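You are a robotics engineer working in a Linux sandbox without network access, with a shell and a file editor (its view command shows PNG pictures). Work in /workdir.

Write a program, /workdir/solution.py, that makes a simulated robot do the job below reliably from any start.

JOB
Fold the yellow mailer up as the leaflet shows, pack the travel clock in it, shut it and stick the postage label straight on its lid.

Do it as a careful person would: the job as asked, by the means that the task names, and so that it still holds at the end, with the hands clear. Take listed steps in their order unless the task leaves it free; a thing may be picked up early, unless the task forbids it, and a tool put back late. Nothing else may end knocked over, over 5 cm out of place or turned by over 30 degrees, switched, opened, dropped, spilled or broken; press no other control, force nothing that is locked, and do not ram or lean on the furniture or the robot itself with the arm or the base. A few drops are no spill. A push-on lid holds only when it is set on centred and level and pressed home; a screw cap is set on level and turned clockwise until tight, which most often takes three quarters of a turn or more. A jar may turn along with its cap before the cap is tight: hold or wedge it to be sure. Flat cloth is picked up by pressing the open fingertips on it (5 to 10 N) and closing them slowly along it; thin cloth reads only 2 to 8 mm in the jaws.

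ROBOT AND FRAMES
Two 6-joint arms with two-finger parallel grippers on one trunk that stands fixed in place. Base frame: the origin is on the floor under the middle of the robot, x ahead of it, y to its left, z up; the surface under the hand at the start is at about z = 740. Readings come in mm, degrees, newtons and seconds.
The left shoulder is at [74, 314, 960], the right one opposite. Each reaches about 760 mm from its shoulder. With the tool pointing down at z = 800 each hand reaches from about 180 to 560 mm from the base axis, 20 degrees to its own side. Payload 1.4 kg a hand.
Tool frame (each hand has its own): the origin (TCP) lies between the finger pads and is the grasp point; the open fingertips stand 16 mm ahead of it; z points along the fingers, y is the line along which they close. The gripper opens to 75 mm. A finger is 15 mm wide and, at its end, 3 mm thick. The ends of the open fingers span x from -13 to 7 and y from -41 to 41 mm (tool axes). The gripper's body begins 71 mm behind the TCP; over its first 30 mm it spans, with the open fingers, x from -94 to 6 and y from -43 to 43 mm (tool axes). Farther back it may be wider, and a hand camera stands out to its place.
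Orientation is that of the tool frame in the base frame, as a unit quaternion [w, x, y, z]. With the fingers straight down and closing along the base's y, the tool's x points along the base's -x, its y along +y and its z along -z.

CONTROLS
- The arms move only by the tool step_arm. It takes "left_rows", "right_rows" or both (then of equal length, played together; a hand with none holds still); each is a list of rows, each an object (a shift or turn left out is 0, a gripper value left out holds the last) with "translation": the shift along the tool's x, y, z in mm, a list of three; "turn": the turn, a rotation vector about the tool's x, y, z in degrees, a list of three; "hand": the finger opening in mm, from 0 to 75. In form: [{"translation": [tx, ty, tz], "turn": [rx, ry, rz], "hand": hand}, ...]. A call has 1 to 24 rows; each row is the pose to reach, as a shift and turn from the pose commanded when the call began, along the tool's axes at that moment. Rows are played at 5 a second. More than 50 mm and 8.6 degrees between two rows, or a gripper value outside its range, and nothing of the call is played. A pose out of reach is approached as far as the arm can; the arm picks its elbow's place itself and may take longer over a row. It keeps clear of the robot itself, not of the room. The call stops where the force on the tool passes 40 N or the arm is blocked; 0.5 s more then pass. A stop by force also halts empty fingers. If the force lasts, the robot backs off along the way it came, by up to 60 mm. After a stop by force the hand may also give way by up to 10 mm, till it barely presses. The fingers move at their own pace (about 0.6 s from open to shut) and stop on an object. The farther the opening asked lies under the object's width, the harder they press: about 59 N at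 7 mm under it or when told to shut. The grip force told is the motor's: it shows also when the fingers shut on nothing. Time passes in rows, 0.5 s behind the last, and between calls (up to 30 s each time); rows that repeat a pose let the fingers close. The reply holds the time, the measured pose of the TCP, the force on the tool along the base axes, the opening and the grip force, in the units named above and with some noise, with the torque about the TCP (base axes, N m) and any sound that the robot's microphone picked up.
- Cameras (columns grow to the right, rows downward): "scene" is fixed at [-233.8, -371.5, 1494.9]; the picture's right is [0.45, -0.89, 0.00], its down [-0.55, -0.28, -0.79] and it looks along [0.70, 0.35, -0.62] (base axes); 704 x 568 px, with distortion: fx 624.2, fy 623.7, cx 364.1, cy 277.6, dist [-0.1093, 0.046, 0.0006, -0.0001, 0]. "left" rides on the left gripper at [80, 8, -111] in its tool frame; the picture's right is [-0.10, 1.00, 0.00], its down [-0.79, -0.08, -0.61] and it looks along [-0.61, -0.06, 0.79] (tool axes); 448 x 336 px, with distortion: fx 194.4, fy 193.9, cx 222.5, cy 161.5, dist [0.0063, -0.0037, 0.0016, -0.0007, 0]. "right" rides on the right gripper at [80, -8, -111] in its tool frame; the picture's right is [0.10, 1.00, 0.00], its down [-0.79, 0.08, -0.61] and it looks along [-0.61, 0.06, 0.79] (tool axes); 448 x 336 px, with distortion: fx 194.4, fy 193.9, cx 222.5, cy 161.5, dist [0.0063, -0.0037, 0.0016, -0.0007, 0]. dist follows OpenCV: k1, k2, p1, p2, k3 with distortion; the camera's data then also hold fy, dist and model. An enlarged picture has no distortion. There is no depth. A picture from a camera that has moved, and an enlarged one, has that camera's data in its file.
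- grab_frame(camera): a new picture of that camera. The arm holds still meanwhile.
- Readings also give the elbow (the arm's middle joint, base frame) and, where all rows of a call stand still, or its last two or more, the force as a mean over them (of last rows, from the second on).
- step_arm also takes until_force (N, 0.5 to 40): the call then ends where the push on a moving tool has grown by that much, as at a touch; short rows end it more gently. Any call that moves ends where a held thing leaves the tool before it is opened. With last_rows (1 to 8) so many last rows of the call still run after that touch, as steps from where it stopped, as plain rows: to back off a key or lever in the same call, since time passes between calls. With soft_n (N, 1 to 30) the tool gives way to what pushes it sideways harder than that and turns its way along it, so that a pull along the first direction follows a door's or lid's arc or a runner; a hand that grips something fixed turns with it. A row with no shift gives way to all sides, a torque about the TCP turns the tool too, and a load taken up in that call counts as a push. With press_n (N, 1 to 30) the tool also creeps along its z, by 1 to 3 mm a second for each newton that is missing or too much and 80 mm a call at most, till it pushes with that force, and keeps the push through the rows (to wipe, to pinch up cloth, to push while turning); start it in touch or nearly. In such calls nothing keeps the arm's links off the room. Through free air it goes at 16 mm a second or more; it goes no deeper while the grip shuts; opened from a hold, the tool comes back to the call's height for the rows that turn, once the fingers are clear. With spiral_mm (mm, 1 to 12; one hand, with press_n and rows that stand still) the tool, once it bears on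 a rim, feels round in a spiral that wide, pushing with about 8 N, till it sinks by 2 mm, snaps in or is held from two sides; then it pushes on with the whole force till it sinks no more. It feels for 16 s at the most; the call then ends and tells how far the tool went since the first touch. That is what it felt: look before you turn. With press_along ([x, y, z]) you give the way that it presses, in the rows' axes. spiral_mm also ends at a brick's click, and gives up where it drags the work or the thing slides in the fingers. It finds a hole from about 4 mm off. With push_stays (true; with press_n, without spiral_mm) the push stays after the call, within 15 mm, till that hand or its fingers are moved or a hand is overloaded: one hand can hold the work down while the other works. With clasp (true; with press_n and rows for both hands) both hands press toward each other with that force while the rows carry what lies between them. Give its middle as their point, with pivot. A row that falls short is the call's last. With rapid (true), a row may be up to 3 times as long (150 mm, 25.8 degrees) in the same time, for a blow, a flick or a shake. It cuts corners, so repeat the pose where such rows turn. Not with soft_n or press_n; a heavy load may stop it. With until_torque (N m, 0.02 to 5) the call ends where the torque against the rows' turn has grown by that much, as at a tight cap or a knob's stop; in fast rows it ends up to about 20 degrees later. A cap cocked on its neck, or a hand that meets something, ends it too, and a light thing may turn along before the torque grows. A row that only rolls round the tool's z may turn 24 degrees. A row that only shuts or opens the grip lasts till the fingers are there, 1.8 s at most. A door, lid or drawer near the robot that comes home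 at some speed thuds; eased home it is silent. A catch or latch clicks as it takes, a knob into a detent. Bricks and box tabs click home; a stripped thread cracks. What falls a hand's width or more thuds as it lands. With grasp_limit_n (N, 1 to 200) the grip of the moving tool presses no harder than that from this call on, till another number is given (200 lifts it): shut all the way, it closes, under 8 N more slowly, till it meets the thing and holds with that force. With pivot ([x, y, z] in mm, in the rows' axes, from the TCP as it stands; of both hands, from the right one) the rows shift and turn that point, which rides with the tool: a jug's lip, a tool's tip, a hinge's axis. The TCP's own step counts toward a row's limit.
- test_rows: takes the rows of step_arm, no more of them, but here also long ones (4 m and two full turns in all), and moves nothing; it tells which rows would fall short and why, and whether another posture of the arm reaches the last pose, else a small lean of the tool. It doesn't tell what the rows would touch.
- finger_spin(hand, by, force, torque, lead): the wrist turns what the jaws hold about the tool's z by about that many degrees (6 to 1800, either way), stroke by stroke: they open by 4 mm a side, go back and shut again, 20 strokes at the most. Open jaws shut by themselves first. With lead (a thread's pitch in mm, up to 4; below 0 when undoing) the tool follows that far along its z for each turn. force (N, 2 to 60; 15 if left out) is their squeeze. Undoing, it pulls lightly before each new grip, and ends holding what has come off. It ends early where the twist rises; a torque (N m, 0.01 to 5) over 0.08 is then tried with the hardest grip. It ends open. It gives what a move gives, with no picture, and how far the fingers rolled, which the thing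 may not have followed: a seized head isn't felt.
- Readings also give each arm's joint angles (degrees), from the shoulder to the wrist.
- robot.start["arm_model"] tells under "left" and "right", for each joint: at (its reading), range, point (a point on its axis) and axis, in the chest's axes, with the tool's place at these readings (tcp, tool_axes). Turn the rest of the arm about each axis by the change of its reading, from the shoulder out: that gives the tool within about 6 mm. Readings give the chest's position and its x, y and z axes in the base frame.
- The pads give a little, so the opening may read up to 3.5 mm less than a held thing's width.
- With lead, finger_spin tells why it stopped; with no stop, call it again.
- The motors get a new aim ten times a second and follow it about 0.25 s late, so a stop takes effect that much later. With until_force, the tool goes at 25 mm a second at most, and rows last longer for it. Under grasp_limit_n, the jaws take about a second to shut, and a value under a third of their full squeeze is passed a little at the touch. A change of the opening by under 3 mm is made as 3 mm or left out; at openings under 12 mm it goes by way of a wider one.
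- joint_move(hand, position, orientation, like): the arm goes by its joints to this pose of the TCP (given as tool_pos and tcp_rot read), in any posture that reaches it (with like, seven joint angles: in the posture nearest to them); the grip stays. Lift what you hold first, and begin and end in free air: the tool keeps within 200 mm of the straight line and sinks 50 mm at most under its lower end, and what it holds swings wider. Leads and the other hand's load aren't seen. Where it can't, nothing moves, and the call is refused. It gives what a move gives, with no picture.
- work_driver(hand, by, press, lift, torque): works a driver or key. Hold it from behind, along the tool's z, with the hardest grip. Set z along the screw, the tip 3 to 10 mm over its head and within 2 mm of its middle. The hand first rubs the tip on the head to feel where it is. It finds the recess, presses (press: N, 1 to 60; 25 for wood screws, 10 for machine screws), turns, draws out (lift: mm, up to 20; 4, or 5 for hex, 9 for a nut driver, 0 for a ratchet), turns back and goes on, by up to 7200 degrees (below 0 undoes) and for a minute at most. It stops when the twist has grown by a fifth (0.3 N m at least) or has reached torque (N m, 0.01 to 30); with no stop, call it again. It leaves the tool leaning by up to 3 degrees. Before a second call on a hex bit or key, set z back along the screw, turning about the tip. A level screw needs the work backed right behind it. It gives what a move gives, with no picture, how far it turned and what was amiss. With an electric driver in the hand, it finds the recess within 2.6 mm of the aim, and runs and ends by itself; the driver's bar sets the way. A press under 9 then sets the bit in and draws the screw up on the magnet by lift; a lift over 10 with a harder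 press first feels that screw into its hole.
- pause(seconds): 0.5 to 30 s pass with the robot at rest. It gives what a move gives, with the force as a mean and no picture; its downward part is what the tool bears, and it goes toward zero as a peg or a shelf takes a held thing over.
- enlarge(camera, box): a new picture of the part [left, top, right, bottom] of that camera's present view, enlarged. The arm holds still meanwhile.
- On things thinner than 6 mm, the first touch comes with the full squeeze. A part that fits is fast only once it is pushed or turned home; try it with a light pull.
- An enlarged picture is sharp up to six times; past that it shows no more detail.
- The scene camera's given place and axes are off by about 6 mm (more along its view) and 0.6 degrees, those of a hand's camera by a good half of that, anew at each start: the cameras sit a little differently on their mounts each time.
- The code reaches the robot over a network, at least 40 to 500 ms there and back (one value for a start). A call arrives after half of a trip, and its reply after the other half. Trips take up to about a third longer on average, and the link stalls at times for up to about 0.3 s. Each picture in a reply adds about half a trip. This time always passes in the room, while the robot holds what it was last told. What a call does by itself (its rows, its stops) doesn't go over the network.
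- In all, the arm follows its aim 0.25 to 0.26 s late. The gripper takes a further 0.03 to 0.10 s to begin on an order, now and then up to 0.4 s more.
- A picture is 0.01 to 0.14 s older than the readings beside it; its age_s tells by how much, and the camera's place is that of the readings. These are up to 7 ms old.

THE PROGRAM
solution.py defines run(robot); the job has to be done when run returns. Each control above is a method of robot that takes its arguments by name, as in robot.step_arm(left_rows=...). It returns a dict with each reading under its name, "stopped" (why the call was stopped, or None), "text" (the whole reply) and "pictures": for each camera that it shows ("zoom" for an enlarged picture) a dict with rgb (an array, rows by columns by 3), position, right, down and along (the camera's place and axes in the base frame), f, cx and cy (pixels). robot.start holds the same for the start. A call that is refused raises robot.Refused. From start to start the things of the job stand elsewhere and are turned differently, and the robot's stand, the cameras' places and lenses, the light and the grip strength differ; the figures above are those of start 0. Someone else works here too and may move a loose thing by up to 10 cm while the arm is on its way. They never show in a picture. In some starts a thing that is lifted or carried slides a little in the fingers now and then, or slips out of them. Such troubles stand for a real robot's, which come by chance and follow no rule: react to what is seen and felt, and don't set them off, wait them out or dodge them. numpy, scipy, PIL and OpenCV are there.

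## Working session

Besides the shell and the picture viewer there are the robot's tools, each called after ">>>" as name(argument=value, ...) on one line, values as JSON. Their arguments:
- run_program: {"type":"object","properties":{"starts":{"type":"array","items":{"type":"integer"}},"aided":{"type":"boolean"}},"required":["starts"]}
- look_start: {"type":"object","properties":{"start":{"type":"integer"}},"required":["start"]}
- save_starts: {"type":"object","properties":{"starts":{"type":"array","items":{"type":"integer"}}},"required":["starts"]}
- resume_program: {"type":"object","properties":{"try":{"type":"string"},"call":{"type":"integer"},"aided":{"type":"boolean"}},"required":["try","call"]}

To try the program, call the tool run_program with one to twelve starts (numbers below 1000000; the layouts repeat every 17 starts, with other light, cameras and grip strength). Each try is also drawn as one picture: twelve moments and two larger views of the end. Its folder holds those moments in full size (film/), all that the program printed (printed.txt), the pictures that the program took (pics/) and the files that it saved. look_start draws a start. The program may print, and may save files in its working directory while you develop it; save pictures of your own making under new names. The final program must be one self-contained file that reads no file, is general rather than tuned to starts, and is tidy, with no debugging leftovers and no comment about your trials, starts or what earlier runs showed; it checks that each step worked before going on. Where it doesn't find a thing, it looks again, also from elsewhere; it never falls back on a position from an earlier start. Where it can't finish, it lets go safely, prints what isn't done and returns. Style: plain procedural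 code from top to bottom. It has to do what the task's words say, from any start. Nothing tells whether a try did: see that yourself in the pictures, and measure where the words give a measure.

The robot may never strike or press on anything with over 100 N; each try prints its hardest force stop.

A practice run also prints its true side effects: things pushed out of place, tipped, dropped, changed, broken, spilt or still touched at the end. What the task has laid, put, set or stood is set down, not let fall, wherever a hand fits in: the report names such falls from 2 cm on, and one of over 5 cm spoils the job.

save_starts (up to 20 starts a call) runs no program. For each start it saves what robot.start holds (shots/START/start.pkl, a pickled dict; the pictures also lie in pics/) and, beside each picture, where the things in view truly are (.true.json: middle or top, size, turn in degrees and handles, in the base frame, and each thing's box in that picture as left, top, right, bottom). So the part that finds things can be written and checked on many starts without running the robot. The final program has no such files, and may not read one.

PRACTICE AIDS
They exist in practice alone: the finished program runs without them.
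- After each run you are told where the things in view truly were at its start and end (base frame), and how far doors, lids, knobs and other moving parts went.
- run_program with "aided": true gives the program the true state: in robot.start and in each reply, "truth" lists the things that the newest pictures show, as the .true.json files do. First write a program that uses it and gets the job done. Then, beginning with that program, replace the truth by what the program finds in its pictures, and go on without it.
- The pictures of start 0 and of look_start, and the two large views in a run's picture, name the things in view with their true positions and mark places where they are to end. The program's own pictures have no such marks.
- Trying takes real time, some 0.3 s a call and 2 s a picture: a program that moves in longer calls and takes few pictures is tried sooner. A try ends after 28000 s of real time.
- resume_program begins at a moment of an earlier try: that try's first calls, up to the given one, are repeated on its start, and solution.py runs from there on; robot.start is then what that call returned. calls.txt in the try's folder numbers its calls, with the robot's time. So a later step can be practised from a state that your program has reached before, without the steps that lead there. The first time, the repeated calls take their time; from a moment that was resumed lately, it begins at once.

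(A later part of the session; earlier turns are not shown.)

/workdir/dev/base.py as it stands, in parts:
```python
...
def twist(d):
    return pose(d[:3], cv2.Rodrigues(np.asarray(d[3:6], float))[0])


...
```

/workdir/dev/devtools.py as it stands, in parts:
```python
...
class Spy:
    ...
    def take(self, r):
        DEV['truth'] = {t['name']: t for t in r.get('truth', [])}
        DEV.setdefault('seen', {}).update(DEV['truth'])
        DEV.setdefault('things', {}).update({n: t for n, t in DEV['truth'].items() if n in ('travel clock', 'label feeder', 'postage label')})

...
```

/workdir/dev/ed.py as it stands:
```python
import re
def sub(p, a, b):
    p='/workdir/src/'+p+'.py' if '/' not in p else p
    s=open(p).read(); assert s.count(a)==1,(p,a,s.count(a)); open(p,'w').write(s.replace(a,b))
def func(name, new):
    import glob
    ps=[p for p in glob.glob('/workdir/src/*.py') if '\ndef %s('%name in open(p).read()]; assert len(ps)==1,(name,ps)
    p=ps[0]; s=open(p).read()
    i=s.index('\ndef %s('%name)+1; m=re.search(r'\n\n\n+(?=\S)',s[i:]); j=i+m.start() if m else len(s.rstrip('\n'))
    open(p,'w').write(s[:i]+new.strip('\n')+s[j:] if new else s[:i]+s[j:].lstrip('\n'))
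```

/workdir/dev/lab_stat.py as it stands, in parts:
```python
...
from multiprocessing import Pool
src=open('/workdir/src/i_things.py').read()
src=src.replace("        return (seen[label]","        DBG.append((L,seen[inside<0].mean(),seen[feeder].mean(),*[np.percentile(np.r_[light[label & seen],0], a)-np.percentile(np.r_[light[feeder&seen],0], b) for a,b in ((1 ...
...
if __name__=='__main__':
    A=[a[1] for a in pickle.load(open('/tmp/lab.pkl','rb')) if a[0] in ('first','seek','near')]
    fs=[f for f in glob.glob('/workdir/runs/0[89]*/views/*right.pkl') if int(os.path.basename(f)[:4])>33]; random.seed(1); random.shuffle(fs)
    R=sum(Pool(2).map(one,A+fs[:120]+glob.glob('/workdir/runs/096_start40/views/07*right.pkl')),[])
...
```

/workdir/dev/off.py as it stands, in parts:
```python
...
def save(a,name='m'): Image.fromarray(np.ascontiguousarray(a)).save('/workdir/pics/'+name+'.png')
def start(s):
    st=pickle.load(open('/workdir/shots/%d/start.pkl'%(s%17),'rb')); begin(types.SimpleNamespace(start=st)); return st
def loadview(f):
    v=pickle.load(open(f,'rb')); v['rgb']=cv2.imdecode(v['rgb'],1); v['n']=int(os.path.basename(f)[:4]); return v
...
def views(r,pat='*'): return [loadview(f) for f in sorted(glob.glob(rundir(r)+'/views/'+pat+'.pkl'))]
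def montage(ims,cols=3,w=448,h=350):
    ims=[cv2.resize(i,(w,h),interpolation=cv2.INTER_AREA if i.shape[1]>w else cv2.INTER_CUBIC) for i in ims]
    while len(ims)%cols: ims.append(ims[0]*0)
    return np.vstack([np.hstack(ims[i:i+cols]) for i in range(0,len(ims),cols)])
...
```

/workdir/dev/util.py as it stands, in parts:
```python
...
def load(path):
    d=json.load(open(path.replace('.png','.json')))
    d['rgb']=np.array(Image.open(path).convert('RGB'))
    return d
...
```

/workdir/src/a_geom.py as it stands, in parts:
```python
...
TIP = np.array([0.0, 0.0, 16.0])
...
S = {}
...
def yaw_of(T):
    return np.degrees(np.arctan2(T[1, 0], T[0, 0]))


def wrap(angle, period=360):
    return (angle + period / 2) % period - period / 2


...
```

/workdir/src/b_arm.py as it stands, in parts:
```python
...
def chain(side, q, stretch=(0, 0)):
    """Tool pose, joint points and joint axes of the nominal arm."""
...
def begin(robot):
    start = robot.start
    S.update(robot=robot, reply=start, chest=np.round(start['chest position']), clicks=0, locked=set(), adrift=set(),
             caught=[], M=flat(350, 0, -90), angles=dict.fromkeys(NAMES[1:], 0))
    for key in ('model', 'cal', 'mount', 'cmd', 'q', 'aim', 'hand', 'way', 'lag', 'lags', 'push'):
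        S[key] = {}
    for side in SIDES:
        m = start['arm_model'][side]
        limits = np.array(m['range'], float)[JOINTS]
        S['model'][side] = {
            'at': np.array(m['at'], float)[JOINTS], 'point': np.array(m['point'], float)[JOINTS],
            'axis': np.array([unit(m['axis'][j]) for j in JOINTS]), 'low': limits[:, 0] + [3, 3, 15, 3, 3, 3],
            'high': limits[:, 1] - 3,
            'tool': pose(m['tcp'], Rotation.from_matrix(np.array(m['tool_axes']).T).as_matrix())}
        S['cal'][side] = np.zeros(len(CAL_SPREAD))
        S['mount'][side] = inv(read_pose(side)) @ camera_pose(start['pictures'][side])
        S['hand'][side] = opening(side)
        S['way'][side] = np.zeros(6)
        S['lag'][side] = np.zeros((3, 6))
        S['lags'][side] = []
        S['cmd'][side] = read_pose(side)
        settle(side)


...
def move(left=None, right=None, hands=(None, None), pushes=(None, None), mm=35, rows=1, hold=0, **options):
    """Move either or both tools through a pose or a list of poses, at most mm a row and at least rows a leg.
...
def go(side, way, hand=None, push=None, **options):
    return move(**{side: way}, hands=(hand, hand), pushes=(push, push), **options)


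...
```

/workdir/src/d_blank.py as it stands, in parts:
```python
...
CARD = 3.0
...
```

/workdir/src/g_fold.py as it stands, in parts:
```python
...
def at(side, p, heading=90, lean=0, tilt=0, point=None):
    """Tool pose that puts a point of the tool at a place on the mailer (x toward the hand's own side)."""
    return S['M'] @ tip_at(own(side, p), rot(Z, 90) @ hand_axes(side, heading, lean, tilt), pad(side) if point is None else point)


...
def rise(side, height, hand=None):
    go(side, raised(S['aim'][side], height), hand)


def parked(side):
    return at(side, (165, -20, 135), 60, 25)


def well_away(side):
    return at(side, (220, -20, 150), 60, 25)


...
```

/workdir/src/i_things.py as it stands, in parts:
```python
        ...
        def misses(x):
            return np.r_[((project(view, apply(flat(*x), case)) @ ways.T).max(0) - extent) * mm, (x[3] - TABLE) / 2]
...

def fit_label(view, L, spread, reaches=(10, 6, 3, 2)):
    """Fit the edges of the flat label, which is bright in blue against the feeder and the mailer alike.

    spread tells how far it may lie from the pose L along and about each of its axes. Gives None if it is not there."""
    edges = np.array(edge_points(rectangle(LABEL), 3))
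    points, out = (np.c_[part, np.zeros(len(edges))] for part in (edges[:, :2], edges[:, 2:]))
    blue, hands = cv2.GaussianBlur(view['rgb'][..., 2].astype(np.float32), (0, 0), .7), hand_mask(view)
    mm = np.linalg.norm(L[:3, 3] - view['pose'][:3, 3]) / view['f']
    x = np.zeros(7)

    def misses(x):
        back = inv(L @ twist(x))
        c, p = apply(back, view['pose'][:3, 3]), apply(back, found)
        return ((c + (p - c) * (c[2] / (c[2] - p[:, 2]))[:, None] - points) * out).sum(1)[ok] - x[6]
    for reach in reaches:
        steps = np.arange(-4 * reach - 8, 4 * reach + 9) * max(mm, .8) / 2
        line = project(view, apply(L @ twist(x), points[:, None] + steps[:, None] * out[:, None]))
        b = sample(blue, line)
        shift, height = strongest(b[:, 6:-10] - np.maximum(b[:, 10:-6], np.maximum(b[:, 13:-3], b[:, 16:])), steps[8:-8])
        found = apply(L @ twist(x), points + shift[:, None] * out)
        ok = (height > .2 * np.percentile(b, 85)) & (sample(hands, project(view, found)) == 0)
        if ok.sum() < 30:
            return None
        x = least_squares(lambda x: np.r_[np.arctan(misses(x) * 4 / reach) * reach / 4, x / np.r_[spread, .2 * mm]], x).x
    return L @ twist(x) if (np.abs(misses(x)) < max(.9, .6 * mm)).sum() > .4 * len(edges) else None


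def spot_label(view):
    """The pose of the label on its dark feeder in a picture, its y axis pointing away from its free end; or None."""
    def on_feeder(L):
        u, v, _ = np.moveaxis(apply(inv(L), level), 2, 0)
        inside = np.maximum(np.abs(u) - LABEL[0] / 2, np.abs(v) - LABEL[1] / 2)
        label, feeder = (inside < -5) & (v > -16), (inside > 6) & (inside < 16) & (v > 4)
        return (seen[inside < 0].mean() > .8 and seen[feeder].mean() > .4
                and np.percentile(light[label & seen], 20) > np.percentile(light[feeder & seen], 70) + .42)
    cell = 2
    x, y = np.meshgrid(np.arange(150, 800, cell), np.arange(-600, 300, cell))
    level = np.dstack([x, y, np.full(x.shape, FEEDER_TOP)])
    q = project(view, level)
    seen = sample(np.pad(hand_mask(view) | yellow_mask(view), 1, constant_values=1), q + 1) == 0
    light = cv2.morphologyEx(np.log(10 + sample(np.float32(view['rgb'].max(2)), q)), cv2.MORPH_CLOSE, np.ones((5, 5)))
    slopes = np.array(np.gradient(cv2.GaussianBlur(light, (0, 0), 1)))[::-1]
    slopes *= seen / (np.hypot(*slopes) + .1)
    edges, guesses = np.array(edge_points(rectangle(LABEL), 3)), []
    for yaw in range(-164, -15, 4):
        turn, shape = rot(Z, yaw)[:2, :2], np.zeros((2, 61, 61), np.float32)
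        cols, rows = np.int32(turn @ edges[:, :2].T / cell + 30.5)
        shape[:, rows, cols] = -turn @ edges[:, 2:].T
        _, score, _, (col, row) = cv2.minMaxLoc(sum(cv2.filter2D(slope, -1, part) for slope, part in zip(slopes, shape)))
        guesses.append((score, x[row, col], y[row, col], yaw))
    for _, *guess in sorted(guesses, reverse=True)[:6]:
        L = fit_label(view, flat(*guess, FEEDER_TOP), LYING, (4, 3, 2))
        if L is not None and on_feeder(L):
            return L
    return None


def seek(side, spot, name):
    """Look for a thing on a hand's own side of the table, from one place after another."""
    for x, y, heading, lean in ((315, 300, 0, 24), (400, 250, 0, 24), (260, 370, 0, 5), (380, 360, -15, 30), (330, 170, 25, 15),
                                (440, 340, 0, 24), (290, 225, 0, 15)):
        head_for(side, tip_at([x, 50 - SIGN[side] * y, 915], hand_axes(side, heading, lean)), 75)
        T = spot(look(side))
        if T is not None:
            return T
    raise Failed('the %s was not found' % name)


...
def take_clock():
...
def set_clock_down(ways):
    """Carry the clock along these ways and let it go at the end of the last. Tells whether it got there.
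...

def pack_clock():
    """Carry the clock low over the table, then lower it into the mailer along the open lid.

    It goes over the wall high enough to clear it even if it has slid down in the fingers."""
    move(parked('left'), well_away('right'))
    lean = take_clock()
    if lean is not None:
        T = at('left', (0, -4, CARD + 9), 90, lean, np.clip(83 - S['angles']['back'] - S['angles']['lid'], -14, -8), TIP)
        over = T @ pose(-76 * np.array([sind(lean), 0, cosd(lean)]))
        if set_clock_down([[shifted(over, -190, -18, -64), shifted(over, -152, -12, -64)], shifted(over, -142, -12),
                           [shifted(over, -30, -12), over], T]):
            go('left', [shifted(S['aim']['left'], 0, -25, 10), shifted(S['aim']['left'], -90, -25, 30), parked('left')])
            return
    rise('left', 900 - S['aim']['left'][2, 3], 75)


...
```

View /workdir/pics/m.png

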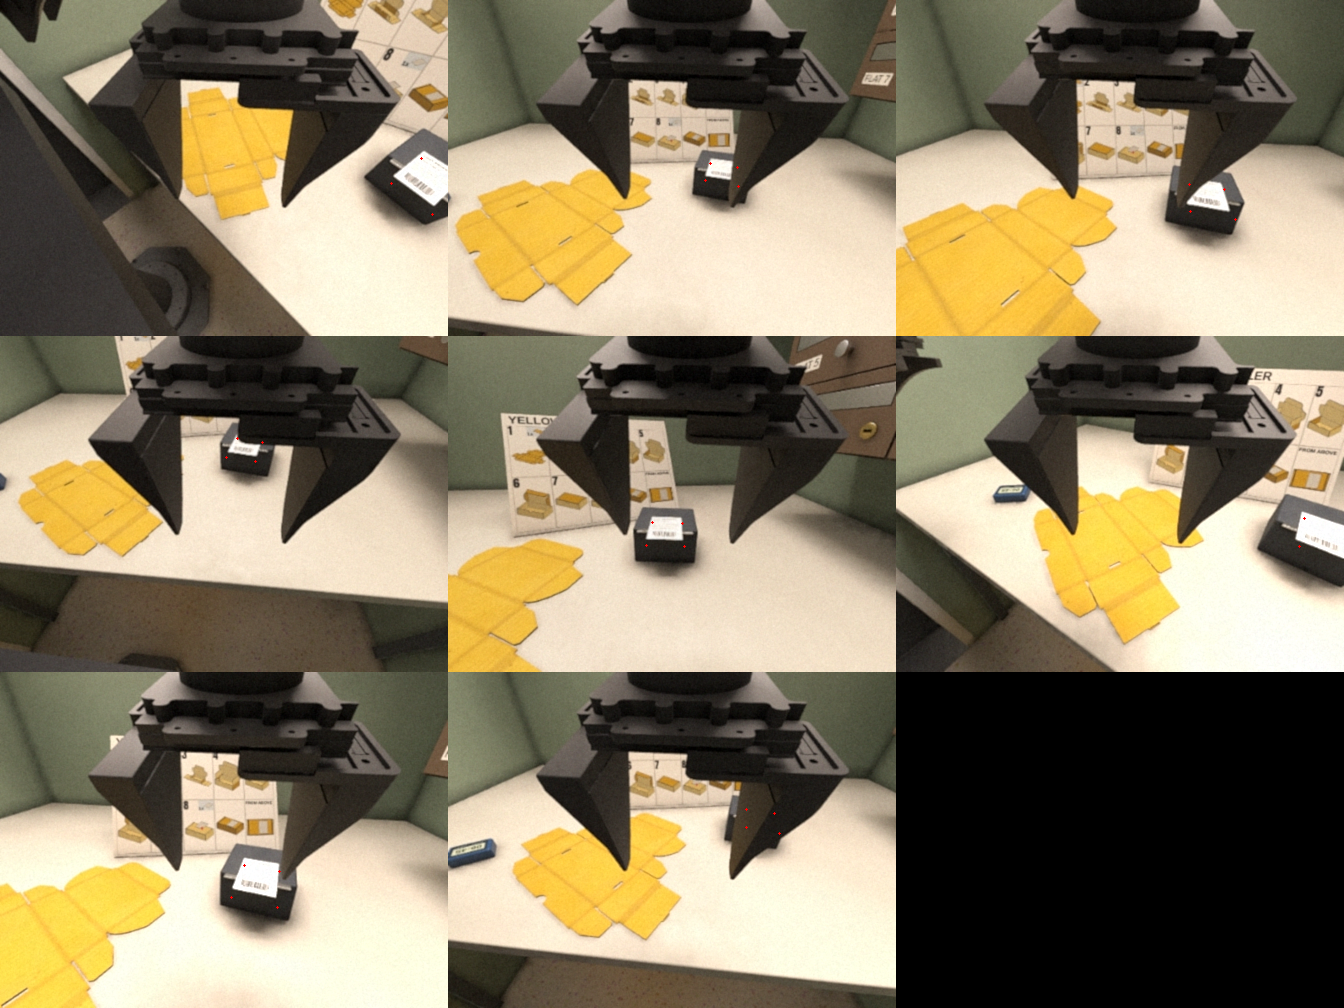

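```bash
cd /workdir && cat > /tmp/a.py <<'E'
exec(open('/workdir/dev/off.py').read())
start(4)
src=open('/workdir/src/i_things.py').read()
s=src[src.index('def fit_label'):src.index('def seek')]
s=s.replace("        if L is not None and on_feeder(L):","        print('  ',round(_,1),guess,None if L is None else L[:3,3])\n        if L is not None and on_feeder(L):")
s=s.replace("        return (seen[inside < 0].mean()","        print('     ',seen[inside < 0].mean(),seen[feeder].mean(),np.percentile(light[label & seen], 20)-np.percentile(light[feeder & seen], 70))\n        return (seen[inside < 0].mean()")
s=s.replace("    return L @ twist(x) if (np","    print('      fit',x,ok.sum(),(np.abs(misses(x)) < max(.9, .6 * mm)).sum(),len(edges),mm)\n    return L @ twist(x) if (np")
exec(s)
for v in views('103_310'):
    if v['n'] in (40,44): print(v['n']); spot_label(v)
E
python3 /tmp/a.py; grep -E "^cal|^found|^sights" runs/103_start310/notes.txt; ./seg 103 214 124 152 150
```

```text
40
      fit [ 0.79 -8.22  4.19  0.04 -0.1  -0.89  0.38] 76 76 96 1.8907738217812915
   55.6 [np.int64(578), np.int64(-330), -100] [ 569.77 -329.35  819.19]
      1.0 1.0 0.31097126
      fit [ 1.37 -8.14  4.19  0.04 -0.1   3.11  0.38] 76 76 96 1.8907738217812915
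   53.5 [np.int64(578), np.int64(-330), -104] [ 569.77 -329.35  819.19]
      1.0 1.0 0.31097126
      fit [ 0.22 -8.25  4.19  0.03 -0.1  -4.89  0.38] 76 76 96 1.8907738217812915
   50.8 [np.int64(578), np.int64(-330), -96] [ 569.77 -329.35  819.19]
      1.0 1.0 0.31097126
      fit [ 1.33 -6.2   4.24  0.04 -0.1   7.1   0.37] 76 76 96 1.8817540138302713
   46.3 [np.int64(576), np.int64(-330), -108] [ 569.69 -329.34  819.24]
      1.0 1.0 0.30896235
      fit [-0.36 -8.25  4.19  0.03 -0.1  -8.88  0.38] 76 76 96 1.8907738217812915
   41.6 [np.int64(578), np.int64(-330), -92] [ 569.77 -329.35  819.19]
      1.0 1.0 0.31097126
      fit [ 0.63 -8.61  4.19  0.05 -0.1  11.1   0.38] 76 76 96 1.8921810902756921
   39.6 [np.int64(578), np.int64(-332), -112] [ 569.78 -329.36  819.19]
      1.0 1.0 0.31264162
44
      fit [ 0.55 -8.33  6.53  1.   -0.08 -0.78  0.29] 81 77 96 1.6262057643885313
   54.3 [np.int64(578), np.int64(-330), -100] [ 569.7  -329.1   821.53]
      0.9992057188244639 0.66 0.15373802
      fit [-0.03 -8.35  6.53  1.   -0.11 -4.78  0.29] 81 77 96 1.6262057643885313
   49.5 [np.int64(578), np.int64(-330), -96] [ 569.7  -329.1   821.53]
      0.9992057188244639 0.66 0.15373802
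      fit [ 3.07 -7.79  6.54  1.   -0.04  3.21  0.29] 81 77 96 1.6251236121329666
   46.9 [np.int64(578), np.int64(-328), -104] [ 569.7  -329.09  821.54]
      0.9992057188244639 0.6614699331848553 0.15373802
      fit [-0.61 -8.32  6.53  0.99 -0.15 -8.77  0.29] 81 77 96 1.6262057643885313
   40.0 [np.int64(578), np.int64(-330), -92] [ 569.7  -329.1   821.53]
      0.9992057188244639 0.66 0.15373802
      fit [ 1.09 -6.32  6.56  0.99 -0.01  7.2   0.29] 81 77 96 1.6178800741054518
   36.8 [np.int64(576), np.int64(-330), -108] [ 569.65 -329.09  821.56]
      0.9992057188244639 0.66 0.15066862
      fit [  0.87  -6.39   6.57   0.98  -0.18 -12.77   0.29] 81 77 96 1.6167923493043488
   33.2 [np.int64(576), np.int64(-328), -88] [ 569.65 -329.09  821.57]
      0.9992057188244639 0.66 0.15066862
found [452.76  13.4 ] -117.0
sights [(4, 2), (4, 2)]
cal 146 115 [450.49  13.59 740.  ] -119.52649516060484 [-0.34 -0.06  1.54  1.67 -0.   -2.68] [ 0.08 -0.75  0.71  0.7  -0.95 -1.9 ]
found [451.63  13.95] -119.5
#124 L(-91 154 9) e(7 -2 0) f(7 -1 0) o40.1 | lw=11 
#125 L(-58 155 33) e(2 -1 0) f(2 0 0) o39.8 | lw=88 
#126 L(-113 157 28) e(-1 1 1) f(0 1 -1) o39.8 | lw=45 
#127 L(-114 159 77) e(-2 3 1) f(0 0 0) o39.8 | 
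#128 R(29 148 83) e(-6 0 10) f(0 0 -2) o70.0 | !rshort=-3
== raise_wing 128 
#129 L(-116 28 125) e(-2 1 -2) f(0 -1 1) o74.8 R(87 63 123) e(-27 36 -4) f(12 -7 10) o75.1 | 
 fit 0.96 s0.000 d(0 2 0.1) lw=45/45
== inspect 131 
#132 L(-127 151 91) e(0 1 -1) f(0 0 0) o74.8 R(39 -38 107) e(-21 22 17) f(-45 16 -12) o75.1 | 
#133 L(-86 151 10) e(0 0 -1) f(0 0 0) o21.4 | 
#134 L(-85 151 10) e(1 0 0) f(0 0 0) o2.0 M 328 208 742 y-92 t0 | 
#135 L(-87 151 10) e(-1 0 -1) f(0 0 0) o2.0 R(19 -83 107) e(-20 23 17) f(-45 17 -12) o75.1 M 373 192 742 y-90 t0 | 
#136 L(-88 152 10) e(-2 1 -1) f(0 0 0) o2.0 R(2 -50 76) e(-28 20 65) f(1 0 1) o13.6 | STOP row 5 (right hand): the arm was blocked; the commanded pose
#137 L(-87 152 9) e(1 0 -1) f(0 0 0) o23.8 M 373 191 742 y-90 t0 |
#138 R(3 -49 76) e(0 1 0) f(1 0 0) o13.6 |
#139 L(-104 148 42) e(2 0 0) f(0 0 0) o24.1 |
#140 R(12 -45 116) e(-1 1 3) f(-1 0 -1) o13.6 |
#141 L(-104 149 177) e(1 1 0) f(0 0 0) o24.1 R(11 -43 123) e(-2 2 10) f(-2 0 -2) o13.6 |
#142 R(13 -46 173) e(1 0 2) f(1 0 -1) o13.6 | !rshort=-5
#145 L(-131 -70 229) e(-2 0 2) f(0 0 -1) o74.8 |
#146 L(-131 -71 228) e(-2 0 1) f(0 0 0) o74.8 R(289 161 220) e(-126 232 -7) f(0 0 -1) o75.1 | STOP row 12 (right hand): the arm was blocked; the comma
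#149 L(-112 27 125) e(2 0 -1) f(-1 -1 2) o74.8 R(154 75 169) e(41 48 43) f(0 0 2) o75.1 | STOP row 7 (right hand): the arm was blocked; the commanded 
#150 L(-112 27 124) e(0 1 -2) f(0 -1 1) o74.8 |
#151 R(153 75 172) e(-1 1 3) f(0 0 -1) o75.1 |
#152 L(-119 20 161) e(1 2 -1) f(0 -1 1) o74.8 |
```

```bash
cd /workdir && ./seg 103 214 117 123 150; ./seg 103 214 153 166 150; grep -E "^#(129|132|135|136|146|149|479) " runs/103_start214/notes.txt | sed 's/.*|//' | cut -c1-260; cat > /tmp/a.py <<'E'
exec(open('/workdir/dev/off.py').read())
for v in views('103_214','01[0-7]*right'):
    print(v['n'],v['read'][0])
print(sorted(os.listdir('/workdir/runs/103_start214/film')))
vs=views('103_214','013[01]*')
save(montage([v['rgb'][::-1,::-1] for v in vs],2,560,420))
E
python3 /tmp/a.py; ./seg 103 214 470 490 150
```

```text
#117 L(-205 -71 174) e(0 1 1) f(0 0 0) o74.8 | 
place 0.0 221.71070392423144 198.2862418848377 365.0 193.0
#119 L(-141 110 79) e(-1 0 -1) f(0 0 1) o74.8 R(61 139 89) e(1 4 -1) f(0 0 0) o75.1 | 
#120 R(33 148 12) e(-2 0 1) f(1 0 0) o70.0 | !rshort=-3
#121 R(35 145 -1) e(0 -3 -4) f(5 -2 -17) o69.7 | 
#122 L(-107 150 10) e(0 -2 -1) f(0 0 1) o39.8 R(33 139 -6) e(-2 -9 -9) f(4 -2 -17) o69.7 | 
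#123 L(-95 149 3) e(4 -4 0) f(7 0 -3) o40.5 | 
#153 R(158 67 214) e(0 -2 5) f(0 0 -2) o75.1 | !rshort=-2
#154 L(-119 22 173) e(1 3 1) f(0 0 0) o74.8 |
#155 | !rshort=-2
#158 L(-130 -68 228) e(-1 3 1) f(0 0 0) o74.8 R(158 70 217) e(0 0 8) f(-1 1 -2) o75.1 |
#159 R(417 -71 228) e(2 0 1) f(0 0 -1) o75.1 |
 fit 0.99 s0.000 d(-1 1 -0.1)
== inspect 161 
#162 L(-129 152 89) e(-1 1 -2) f(0 1 0) o74.8 R(56 -58 91) e(-4 2 1) f(1 0 1) o75.1 |
#163 L(-86 150 10) e(0 -1 -1) f(0 -1 0) o21.8 |
#164 L(-86 149 9) e(0 -2 -1) f(0 -1 0) o2.0 |
#165 L(-86 151 9) e(0 0 -1) f(0 0 0) o2.0 |
#166 R(30 -69 9) e(0 1 -2) f(1 0 1) o14.3 |
  
  
  
   stops so far: 1 stopped in row 5 (right hand): the arm was blocked; the commanded pose is now the measured one
   stops so far: 2 stopped in row 12 (right hand): the arm was blocked; the commanded pose is now the measured one
   stops so far: 3 stopped in row 7 (right hand): the arm was blocked; the commanded pose is now the measured one
  !lclock=0 the left forearm leant on something, up to 14 N stops so far: 4 stopped in row 2 (left hand): the arm was blocked (hand on something outside); the commanded pose is now the measured one
100 [39.4 38.3 92.2 36.2 85.8 42.6]
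102 [ 49.9  27.  117.6   1.   85.6 -24.4]
104 [ 40.3  32.3 102.    5.1  54.  -35.2]
106 [ 60.7  35.7 108.4 -13.   98.9 -41.3]
110 [ 12.4 -15.7 128.9  40.4  95.6  13.3]
112 [ 31.4   8.5 104.4  46.2  99.8  29.6]
131 [53.4 77.1  1.4 82.1 91.5  5.9]
161 [ 18.2  -9.5 110.7  61.2  90.1   0.1]
['00_0s.png', '01_41s.png', '02_100s.png', '03_145s.png', '04_245s.png', '05_342s.png', '06_555s.png', '07_762s.png', '08_940s.png', '09_1100s.png', '10_1360s.png', '11_1553s.png']
#471 L(-369 -78 2) e(-1 -4 -1) f(0 0 1) o75.1 | !lclock=4
#472 L(-368 -78 1) e(-1 -4 -2) f(0 0 2) o49.3 | !lclock=0
#473 L(-370 -73 15) e(-2 0 0) f(0 0 0) o49.3 | !lclock=0
== take_clock 473 12
#474 L(-160 -27 19) e(-2 -1 -2) f(0 -1 2) o49.3 | !lclock=0
#475 L(-150 -27 83) e(-2 -1 -2) f(0 0 2) o49.3 | !lclock=0
#476 L(-6 -15 83) e(0 -1 -2) f(0 0 1) o49.3 | !lclock=0
#477 L(-7 -6 10) e(-1 -3 0) f(0 0 0) o49.3 M 382 87 741 y-90 t0 | !lclock=0
#478 L(-7 -6 9) e(-1 -2 0) f(0 0 -2) o49.3 | !lclock=0
#479 L(-5 -5 10) e(1 -1 1) f(0 0 2) o58.5 R(219 -20 154) e(-1 0 4) f(-1 1 -3) o75.1 M 379 87 741 y-89 t0 | !lclock=0 the left forearm leant on somethi
#480 L(-6 -4 10) e(-1 1 0) f(0 0 0) o58.5 | !lclock=0
#481 R(219 -19 158) e(0 2 3) f(-1 0 -2) o75.1 |
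#482 L(-10 -7 49) e(0 1 0) f(0 0 0) o58.5 M 379 88 741 y-89 t0 | !lclock=1
#483 R(226 -24 196) e(-2 2 4) f(-1 0 -2) o75.1 |
#484 L(-10 -4 171) e(0 4 -1) f(0 0 0) o58.5 |
#485 |
#488 L(-229 -82 229) e(2 1 2) f(0 0 -1) o75.1 |
#489 R(311 -83 232) e(-2 2 5) f(0 1 -3) o75.1 |
#490 L(-114 -42 126) e(-1 2 0) f(0 0 0) o75.1 R(111 -41 129) e(-2 2 2) f(0 0 0) o75.1 |
 fit 0.93 s0.000 d(0 -7 0.6) lw=-7/2 rw=18/-1
== inspect 492 
```

View /workdir/runs/103_start214/film.png

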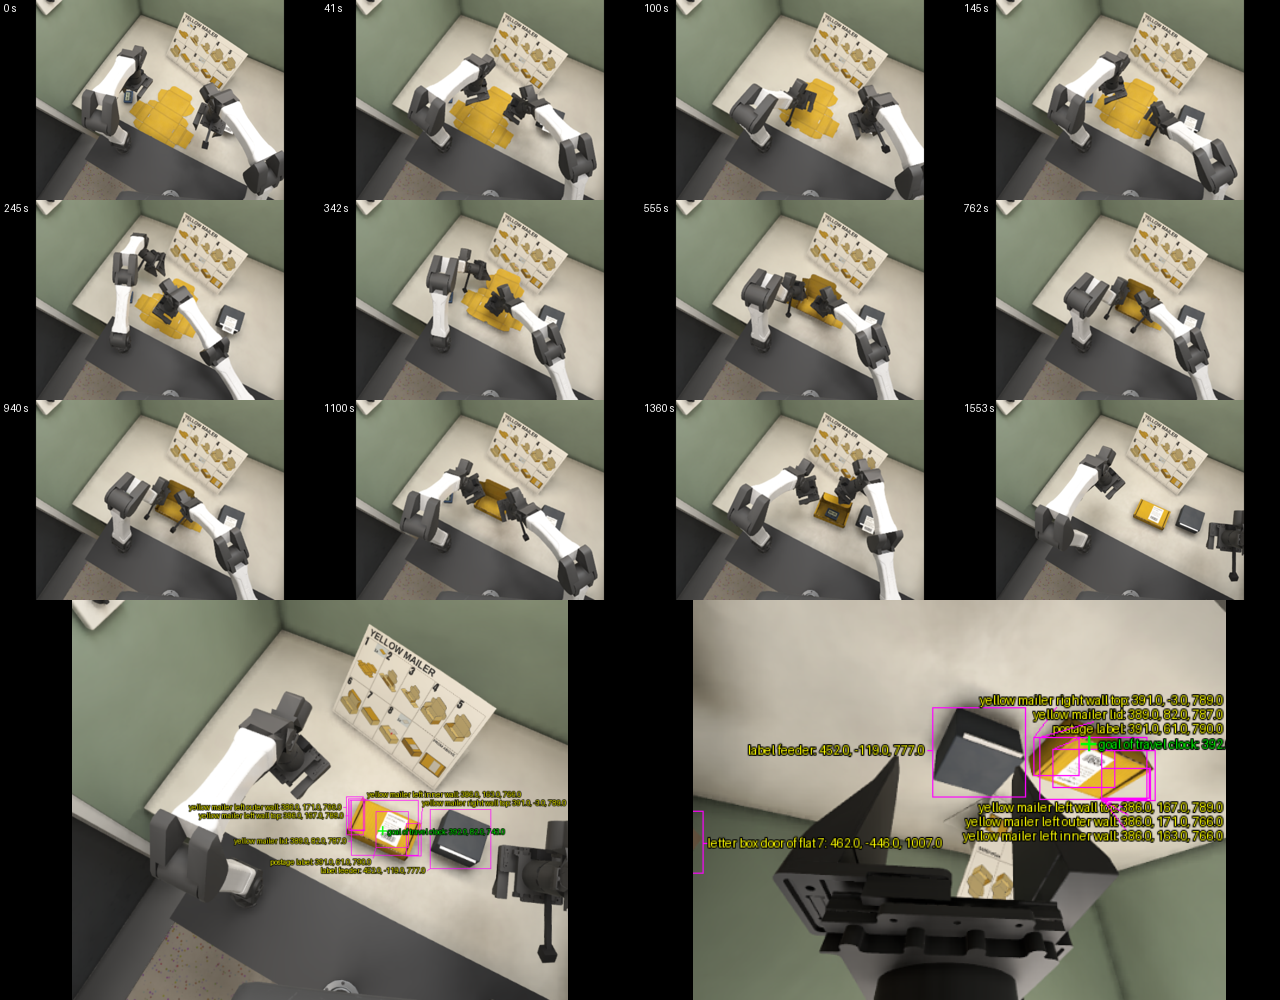

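```bash
cd /workdir && cat > /tmp/b.py <<'E'
exec(open('/workdir/dev/off.py').read())
start(4)
for e in (0,5,10,15,20,25,30,35,40):
    p=chain('right',np.array([50,70,e,80,90,0.]))[1]; print(e,round(np.linalg.norm(p[3]-p[1]),1),end='; ')
print(S['model']['right']['low'],S['model']['right']['high'])
src=open('/workdir/src/i_things.py').read()
s=src[src.index('def spot_label'):src.index('def seek')]
s=s.replace("        if L is not None and on_feeder(L):\n            return L","        if L is not None and all(np.linalg.norm(L[:3,3]-o[0][:3,3])>3 for o in OUT): on_feeder(L)")
s=s.replace("        return (seen[inside < 0].mean()","        ring=(inside > 6) & (inside < 16)\n        if seen[inside < 0].mean()>.8 and seen[feeder].mean()>.4: OUT.append((L,np.percentile(light[label & seen],[10,20,50]),np.percentile(light[feeder & seen],[20,35,50,70,90]),np.percentile(light[ring & seen],[20,35,50,70,90]),_))\n        return None and (seen[inside < 0].mean()")
exec(s)
def one(f):
    global OUT
    v=loadview(f); OUT=[]
    T=v['tools']['right'][0]
    if v.get('dist') is None or T[1,3]>-95 or T[2,3]<890: return []
    lay=int(re.search(r'start(\d+)',f)[1])%17
    t=LAB.get(lay)
    if t is None or 'postage label' in v['truth'] and v['truth']['postage label']['centre'][2]!=815: return []
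    spot_label(v)
    return [(f,np.linalg.norm(o[0][:2,3]-t[:2]),wrap(yaw_of(o[0])-t[2]),*o[1:]) for o in OUT]
import json
LAB={}
for k in range(17):
    for f in glob.glob('/workdir/shots/%d/**/*.true.json'%k,recursive=True):
        j=json.load(open(f)); j=j if isinstance(j,list) else j.get('things',j.get('truth'))
        for t in j:
            if t['name']=='postage label': LAB[k]=np.array([*t['centre'][:2],t['yaw']])
fs=[f for d in sorted(glob.glob('/workdir/runs/0[89]*_start*')+glob.glob('/workdir/runs/10*_start*')) for f in sorted(glob.glob(d+'/views/*right.pkl'))]
from multiprocessing import Pool
res=sum(Pool(2).map(one,fs,20),[])
pickle.dump(res,open('/tmp/lab.pkl','wb')); print(len(LAB),len(res))
E
export OMP_NUM_THREADS=1 OPENBLAS_NUM_THREADS=1; time timeout 570 python3 /tmp/b.py
```

```text
0 512.5; 5 514.7; 10 515.9; 15 516.1; 20 515.4; 25 513.7; 30 511.0; 35 507.3; 40 502.7; [-145.  -85.   17.  -85.    5. -115.] [170. 115. 172.  85. 175. 115.]multiprocessing.pool.RemoteTraceback: 
"""
Traceback (most recent call last):
  File "/tmp/b.py", line 19, in one
    spot_label(v)
    ~~~~~~~~~~^^^
  File "<string>", line 15, in spot_label
  File "/workdir/src/f_fit.py", line 43, in hand_mask
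    for side, (T, gap) in view['tools'].items():
              ^^^^^^^^
ValueError: too many values to unpack (expected 2)
"""

The above exception was the direct cause of the following exception:

Traceback (most recent call last):
  File "/tmp/b.py", line 30, in <module>
    res=sum(Pool(2).map(one,fs,20),[])
            ~~~~~~~~~~~^^^^^^^^^^^
ValueError: too many values to unpack (expected 2)

real	4m1.896s
user	7m53.068s
sys	0m1.977s
```

```bash
cd /workdir && sed -i "s/    T=v\['tools'\]\['right'\]\[0\]/    v['tools']={k:x[:2] for k,x in v['tools'].items()}; T=v['tools']['right'][0]/" /tmp/b.py; export OMP_NUM_THREADS=1 OPENBLAS_NUM_THREADS=1; timeout 570 python3 /tmp/b.py | tail -1; cat > /tmp/c.py <<'E'
import pickle,numpy as np
np.set_printoptions(suppress=True,precision=2,linewidth=200)
res=pickle.load(open('/tmp/lab.pkl','rb'))
good=np.array([r[1]<32 and abs(r[2])<8 for r in res]); print(good.sum(),(~good).sum())
lab=np.array([r[3] for r in res]); fe=np.array([r[4] for r in res]); ri=np.array([r[5] for r in res]); sc=np.array([r[6] for r in res])
for nm,A in (('feeder',fe),('ring',ri)):
  for k,p in enumerate((20,35,50,70)):
    c=lab[:,1]-A[:,k]; print(nm,p,np.sort(c[good])[[0,1,2,4,8,16]],np.sort(c[~good])[::-1][:8])
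print(np.sort(sc[good])[:8],np.sort(sc[~good])[::-1][:8])
for r,g in zip(res,good):
    if not g and r[3][1]-r[4][1]>.3: print(r[0][14:],round(r[1]),round(r[2]),r[3][1]-r[4],round(r[6]))
E
python3 /tmp/c.py
```

```text
17 810
647 163
feeder 20 [0.6  0.62 0.66 0.69 0.71 0.74] [1.57 1.55 1.55 1.53 1.47 1.12 1.11 1.11]
feeder 35 [0.59 0.62 0.65 0.68 0.69 0.72] [1.47 1.26 1.24 1.23 1.16 1.1  1.1  1.09]
feeder 50 [0.55 0.59 0.61 0.64 0.68 0.7 ] [1.44 1.09 1.08 1.07 1.07 1.07 1.07 1.06]
feeder 70 [0.15 0.16 0.22 0.32 0.4  0.59] [0.89 0.88 0.85 0.77 0.77 0.75 0.74 0.73]
ring 20 [0.72 0.74 0.74 0.76 0.78 0.81] [1.8  1.72 1.71 1.7  1.69 1.67 1.61 1.61]
ring 35 [0.68 0.69 0.69 0.71 0.73 0.76] [1.56 1.54 1.51 1.49 1.48 1.45 1.45 1.45]
ring 50 [0.59 0.61 0.61 0.62 0.65 0.68] [1.47 1.44 1.4  1.39 1.34 1.09 1.09 1.08]
ring 70 [0.12 0.15 0.19 0.22 0.23 0.27] [1.24 1.2  1.01 1.   1.   1.   1.   1.  ]
[[[ -3.04  -3.03  -3.02 ...   0.3    0.31   0.32]
  [ -3.05  -3.04  -3.03 ...   0.29   0.3    0.31]
  [ -3.05  -3.04  -3.03 ...   0.29   0.3    0.31]
  ...
  [ -4.75  -4.74  -4.73 ...  -1.41  -1.4   -1.39]
  [ -4.75  -4.74  -4.73 ...  -1.41  -1.4   -1.39]
  [ -4.76  -4.75  -4.74 ...  -1.42  -1.41  -1.4 ]]

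 [[ -1.8   -1.8   -1.79 ...   0.11   0.12   0.13]
  [ -1.81  -1.8   -1.8  ...   0.11   0.12   0.12]
  [ -1.81  -1.81  -1.8  ...   0.11   0.11   0.12]
  ...
  [ -4.01  -4.01  -4.   ...  -2.09  -2.09  -2.08]
  [ -4.02  -4.01  -4.   ...  -2.1   -2.09  -2.09]
  [ -4.02  -4.02  -4.01 ...  -2.1   -2.1   -2.09]]

 [[ -6.41  -6.39  -6.36 ...   1.03   1.05   1.07]
  [ -6.42  -6.4   -6.37 ...   1.02   1.04   1.06]
  [ -6.43  -6.41  -6.38 ...   1.01   1.03   1.05]
  ...
  [-11.25 -11.23 -11.2  ...  -3.81  -3.79  -3.77]
  [-11.26 -11.24 -11.22 ...  -3.83  -3.8   -3.78]
  [-11.27 -11.25 -11.23 ...  -3.84  -3.81  -3.79]]

 ...

 [[ -2.37  -2.36  -2.35 ...   0.32   0.33   0.34]
  [ -2.38  -2.37  -2.36 ...   0.31   0.32   0.33]
  [ -2.39  -2.38  -2.37 ...   0.3    0.31   0.32]
  ...
  [ -7.44  -7.43  -7.42 ...  -4.75  -4.74  -4.73]
  [ -7.45  -7.44  -7.43 ...  -4.76  -4.75  -4.74]
  [ -7.46  -7.45  -7.44 ...  -4.77  -4.76  -4.75]]

 [[ -2.33  -2.33  -2.32 ...   0.41   0.42   0.43]
  [ -2.35  -2.34  -2.33 ...   0.4    0.41   0.41]
  [ -2.36  -2.35  -2.34 ...   0.39   0.4    0.4 ]
  ...
  [ -7.23  -7.22  -7.21 ...  -4.49  -4.48  -4.47]
  [ -7.24  -7.23  -7.22 ...  -4.5   -4.49  -4.48]
  [ -7.25  -7.24  -7.23 ...  -4.51  -4.5   -4.49]]

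 [[ -7.65  -7.63  -7.61 ...  -1.7   -1.68  -1.66]
  [ -7.64  -7.62  -7.6  ...  -1.69  -1.67  -1.65]
  [ -7.63  -7.61  -7.59 ...  -1.67  -1.66  -1.64]
  ...
  [ -2.2   -2.19  -2.17 ...   3.75   3.77   3.79]
  [ -2.19  -2.17  -2.15 ...   3.76   3.78   3.8 ]
  [ -2.18  -2.16  -2.14 ...   3.77   3.79   3.81]]] [[[-1.67 -1.67 -1.66 ...  0.26  0.27  0.28]
  [-1.68 -1.67 -1.66 ...  0.26  0.27  0.28]
  [-1.68 -1.67 -1.66 ...  0.26  0.27  0.27]
  ...
  [-2.08 -2.08 -2.07 ... -0.14 -0.14 -0.13]
  [-2.08 -2.08 -2.07 ... -0.15 -0.14 -0.13]
  [-2.09 -2.08 -2.07 ... -0.15 -0.14 -0.13]]

 [[-1.67 -1.67 -1.66 ...  0.23  0.23  0.24]
  [-1.68 -1.67 -1.66 ...  0.23  0.23  0.24]
  [-1.68 -1.67 -1.66 ...  0.22  0.23  0.24]
  ...
  [-2.08 -2.07 -2.07 ... -0.18 -0.17 -0.16]
  [-2.08 -2.07 -2.07 ... -0.18 -0.17 -0.16]
  [-2.08 -2.07 -2.07 ... -0.18 -0.17 -0.17]]

 [[-1.57 -1.57 -1.56 ...  0.22  0.23  0.23]
  [-1.57 -1.57 -1.56 ...  0.22  0.23  0.23]
  [-1.57 -1.57 -1.56 ...  0.22  0.23  0.23]
  ...
  [-1.99 -1.99 -1.98 ... -0.2  -0.19 -0.19]
  [-1.99 -1.99 -1.98 ... -0.2  -0.19 -0.19]
  [-1.99 -1.99 -1.98 ... -0.2  -0.19 -0.19]]

 ...

 [[-1.56 -1.56 -1.55 ...  0.22  0.23  0.23]
  [-1.56 -1.56 -1.55 ...  0.22  0.23  0.23]
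  [-1.56 -1.56 -1.55 ...  0.22  0.23  0.23]
  ...
  [-1.85 -1.84 -1.83 ... -0.06 -0.05 -0.05]
  [-1.85 -1.84 -1.84 ... -0.06 -0.06 -0.05]
  [-1.85 -1.84 -1.84 ... -0.06 -0.06 -0.05]]

 [[-2.63 -2.62 -2.62 ...  0.29  0.3   0.31]
  [-2.63 -2.62 -2.61 ...  0.29  0.3   0.31]
  [-2.63 -2.62 -2.61 ...  0.29  0.3   0.31]
  ...
  [-2.28 -2.27 -2.26 ...  0.64  0.65  0.66]
  [-2.28 -2.27 -2.26 ...  0.64  0.65  0.66]
  [-2.28 -2.27 -2.26 ...  0.64  0.65  0.66]]

 [[ 2.48  2.48  2.48 ...  2.96  2.96  2.96]
  [ 2.48  2.48  2.48 ...  2.96  2.96  2.96]
  [ 2.48  2.48  2.48 ...  2.96  2.96  2.96]
  ...
  [ 2.57  2.57  2.58 ...  3.05  3.05  3.05]
  [ 2.57  2.57  2.58 ...  3.05  3.05  3.05]
  [ 2.57  2.57  2.58 ...  3.05  3.05  3.05]]]Traceback (most recent call last):
  File "/tmp/c.py", line 11, in <module>
    if not g and r[3][1]-r[4][1]>.3: print(r[0][14:],round(r[1]),round(r[2]),r[3][1]-r[4],round(r[6]))
                                                                                          ~~~~~^^^^^^
TypeError: type numpy.ndarray doesn't define __round__ method
```

```bash
cd /workdir && cat > /tmp/c.py <<'E'
import pickle,numpy as np,collections
np.set_printoptions(suppress=True,precision=2,linewidth=200)
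res=pickle.load(open('/tmp/lab.pkl','rb'))
by=collections.defaultdict(list)
for r in res: by[r[0]].append(r)
for nm,rule in (('p70',lambda r:r[3][1]-r[4][3]>.42),('p50',lambda r:r[3][1]-r[4][2]>.42),('p50+70',lambda r:r[3][1]-r[4][2]>.42 and r[3][1]-r[4][3]>.05)):
    c=collections.Counter(); bad=[]
    for f,rs in by.items():
        a=[r for r in rs if rule(r)]
        k='none' if not a else 'true' if a[0][1]<32 and abs(a[0][2])<8 else 'false'
        c[k]+=1
        if k=='false': bad.append('%s %d/%d'%(f[14:].replace('_start','_').replace('/views/0','#').replace('_right.pkl',''),a[0][1],a[0][2]))
    print(nm,dict(c),bad[:40] if nm!='p50+70' else '')
E
python3 /tmp/c.py
```

```text
p70 {'true': 630, 'none': 11, 'false': 5} ['093_38#465 21/91', '096_60#035 10/91', '099_60#038 13/91', '099_60#118 21/92', '099_60#476 23/92']
p50 {'true': 639, 'false': 5, 'none': 2} ['093_38#465 21/91', '096_60#035 10/91', '099_60#038 13/91', '099_60#118 21/92', '099_60#476 23/92']
p50+70 {'true': 639, 'false': 5, 'none': 2} 
```

```bash
cd /workdir && YY=200 ./dry t | grep -E "slab|hands|short|table|Error|seconds" | sed 's/perform:37 attempt:28 //; s/![lr]:[a-zA-Z]*=-\?[0-9]*//g'; python3 - <<'E'
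import sys; sys.path.insert(0,'dev')
from ed import *
sub('i_things',"np.percentile(light[feeder & seen], 70) + .42","np.median(light[feeder & seen]) + .4")
sub('b_arm',"[3, 3, 15, 3, 3, 3]","[3, 3, 30, 3, 3, 3]")
func('pack_clock','''def pack_clock():
    """Carry the clock low over the table, then lower it into the mailer with the wrist tilted away from the lid.

    It goes over the wall high enough to clear it even if it has slid down in the fingers."""
    def stance(x, y, height, tilt=8):
        upright = np.clip(83 - S['angles']['back'] - S['angles']['lid'], -12, -8)
        return at('left', (x, y, CARD + 9 + height), 90, lean, upright - tilt, TIP)
    move(parked('left'), well_away('right'))
    lean = take_clock()
    if lean is not None and set_clock_down([[stance(190, -22, 14, 0), stance(152, -16, 16)], stance(142, -14, 78), stance(0, -6, 78),
                                            stance(0, -4, 36), stance(0, -4, 0, 0)]):
        go('left', [stance(15, -30, 78), stance(105, -35, 92), parked('left')])
    else:
        rise('left', 900 - S['aim']['left'][2, 3], 75)
''')
E
echo; YY=200 ./dry t | grep -E "slab|hands|short|table|Error|seconds|pack" | sed 's/perform:37 attempt:28 //; s/![lr]:[a-zA-Z]*=-\?[0-9]*//g'; echo;  ./dry t | grep -E "slab|hands|short|table|Error|seconds|pack"| sed 's/perform:37 attempt:28 //'; grep -n "== roll_side_wall\|== lock_side" runs/103_start214/notes.txt
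```

```text
raise_walls:94 raise_wing:162 !rshort=-2
raise_walls:94 raise_wing:163 hold_down:46 !rshort=-8
raise_walls:94 raise_wing:163 hold_down:47 !rshort=-6
raise_walls:94 raise_wing:166 let_up:52 !rshort=-8
raise_walls:94 perform:38 inspect:9 attempt:28 !rshort=-3
raise_walls:96 set_back_wall:221 !lshort=-7 !rshort=-10 !rboard=34
raise_walls:96 set_back_wall:222 hold_down:46 !lshort=-5
raise_walls:96 set_back_wall:222 hold_down:47 !lshort=-5
raise_walls:96 set_back_wall:223 !rshort=-11 !rboard=40
raise_walls:96 set_back_wall:224 !rshort=-10 
raise_walls:96 set_back_wall:228 let_up:52 !lshort=-5
close_sides:129 turn_ears_in:109 fold_ears:288 twist_wing:207  !lshort=-17
close_sides:129 turn_ears_in:109 fold_ears:288 twist_wing:208 !lshort=-13
close_sides:129 turn_ears_in:109 fold_ears:291 fold_ear:278 !lshort=-2
close_sides:131 close_side:120 lock_side_wall:379 seat_tab:31 seat_tab:358  !lslab=13
close_sides:131 close_side:120 lock_side_wall:383 seat_tab:31 seat_tab:358  !lslab=13
close_sides:131 close_side:120 lock_side_wall:379 seat_tab:31 seat_tab:358 !rshort=-8 
close_sides:131 close_side:120 lock_side_wall:379 seat_tab:31 seat_tab:359 !rshort=-4 
shut:147 lower_lid:122 fork_tuck:92 !rshort=-3
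seconds 723.6

raise_walls:94 raise_wing:162 !rshort=-2
raise_walls:94 raise_wing:163 hold_down:46 !rshort=-8
raise_walls:94 raise_wing:163 hold_down:47 !rshort=-6
raise_walls:94 raise_wing:166 let_up:52 !rshort=-8
raise_walls:94 perform:38 inspect:9 attempt:28 !rshort=-3
raise_walls:96 set_back_wall:221 !lshort=-7 !rshort=-10 !rboard=34
raise_walls:96 set_back_wall:222 hold_down:46 !lshort=-5
raise_walls:96 set_back_wall:222 hold_down:47 !lshort=-5
raise_walls:96 set_back_wall:223 !rshort=-11 !rboard=40
raise_walls:96 set_back_wall:224 !rshort=-10 
raise_walls:96 set_back_wall:228 let_up:52 !lshort=-5
close_sides:129 turn_ears_in:109 fold_ears:288 twist_wing:207  !lshort=-17
close_sides:129 turn_ears_in:109 fold_ears:288 twist_wing:208 !lshort=-13
close_sides:129 turn_ears_in:109 fold_ears:291 fold_ear:278 !lshort=-2
close_sides:131 close_side:120 lock_side_wall:379 seat_tab:31 seat_tab:358  !lslab=13
close_sides:131 close_side:120 lock_side_wall:383 seat_tab:31 seat_tab:358  !lslab=13
close_sides:131 close_side:120 lock_side_wall:379 seat_tab:31 seat_tab:358 !rshort=-8 
close_sides:131 close_side:120 lock_side_wall:379 seat_tab:31 seat_tab:359 !rshort=-4 
pack:137 pack_clock:196 set_clock_down:168 !lwristT=2
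pack:137 pack_clock:196 set_clock_down:168 !lwristT=2
pack:137 pack_clock:196 set_clock_down:175 !lwristT=2
shut:147 lower_lid:122 fork_tuck:92 !rshort=-3
seconds 724.4

raise_walls:95 break_creases:189 !lboard=28 !lshort=-3
close_sides:129 turn_ears_in:109 fold_ears:288 twist_wing:207 !l:lw=-4 !lshort=-2
pack:137 pack_clock:196 set_clock_down:168 !lwristT=4
pack:137 pack_clock:196 set_clock_down:168 !lwristT=4
pack:137 pack_clock:196 set_clock_down:175 !lwristT=4
seconds 710.0
238:== roll_side_wall left 288 
300:== roll_side_wall left 348 
359:== lock_side_wall left 402 
396:== roll_side_wall right 436 
411:== lock_side_wall right 448 
```

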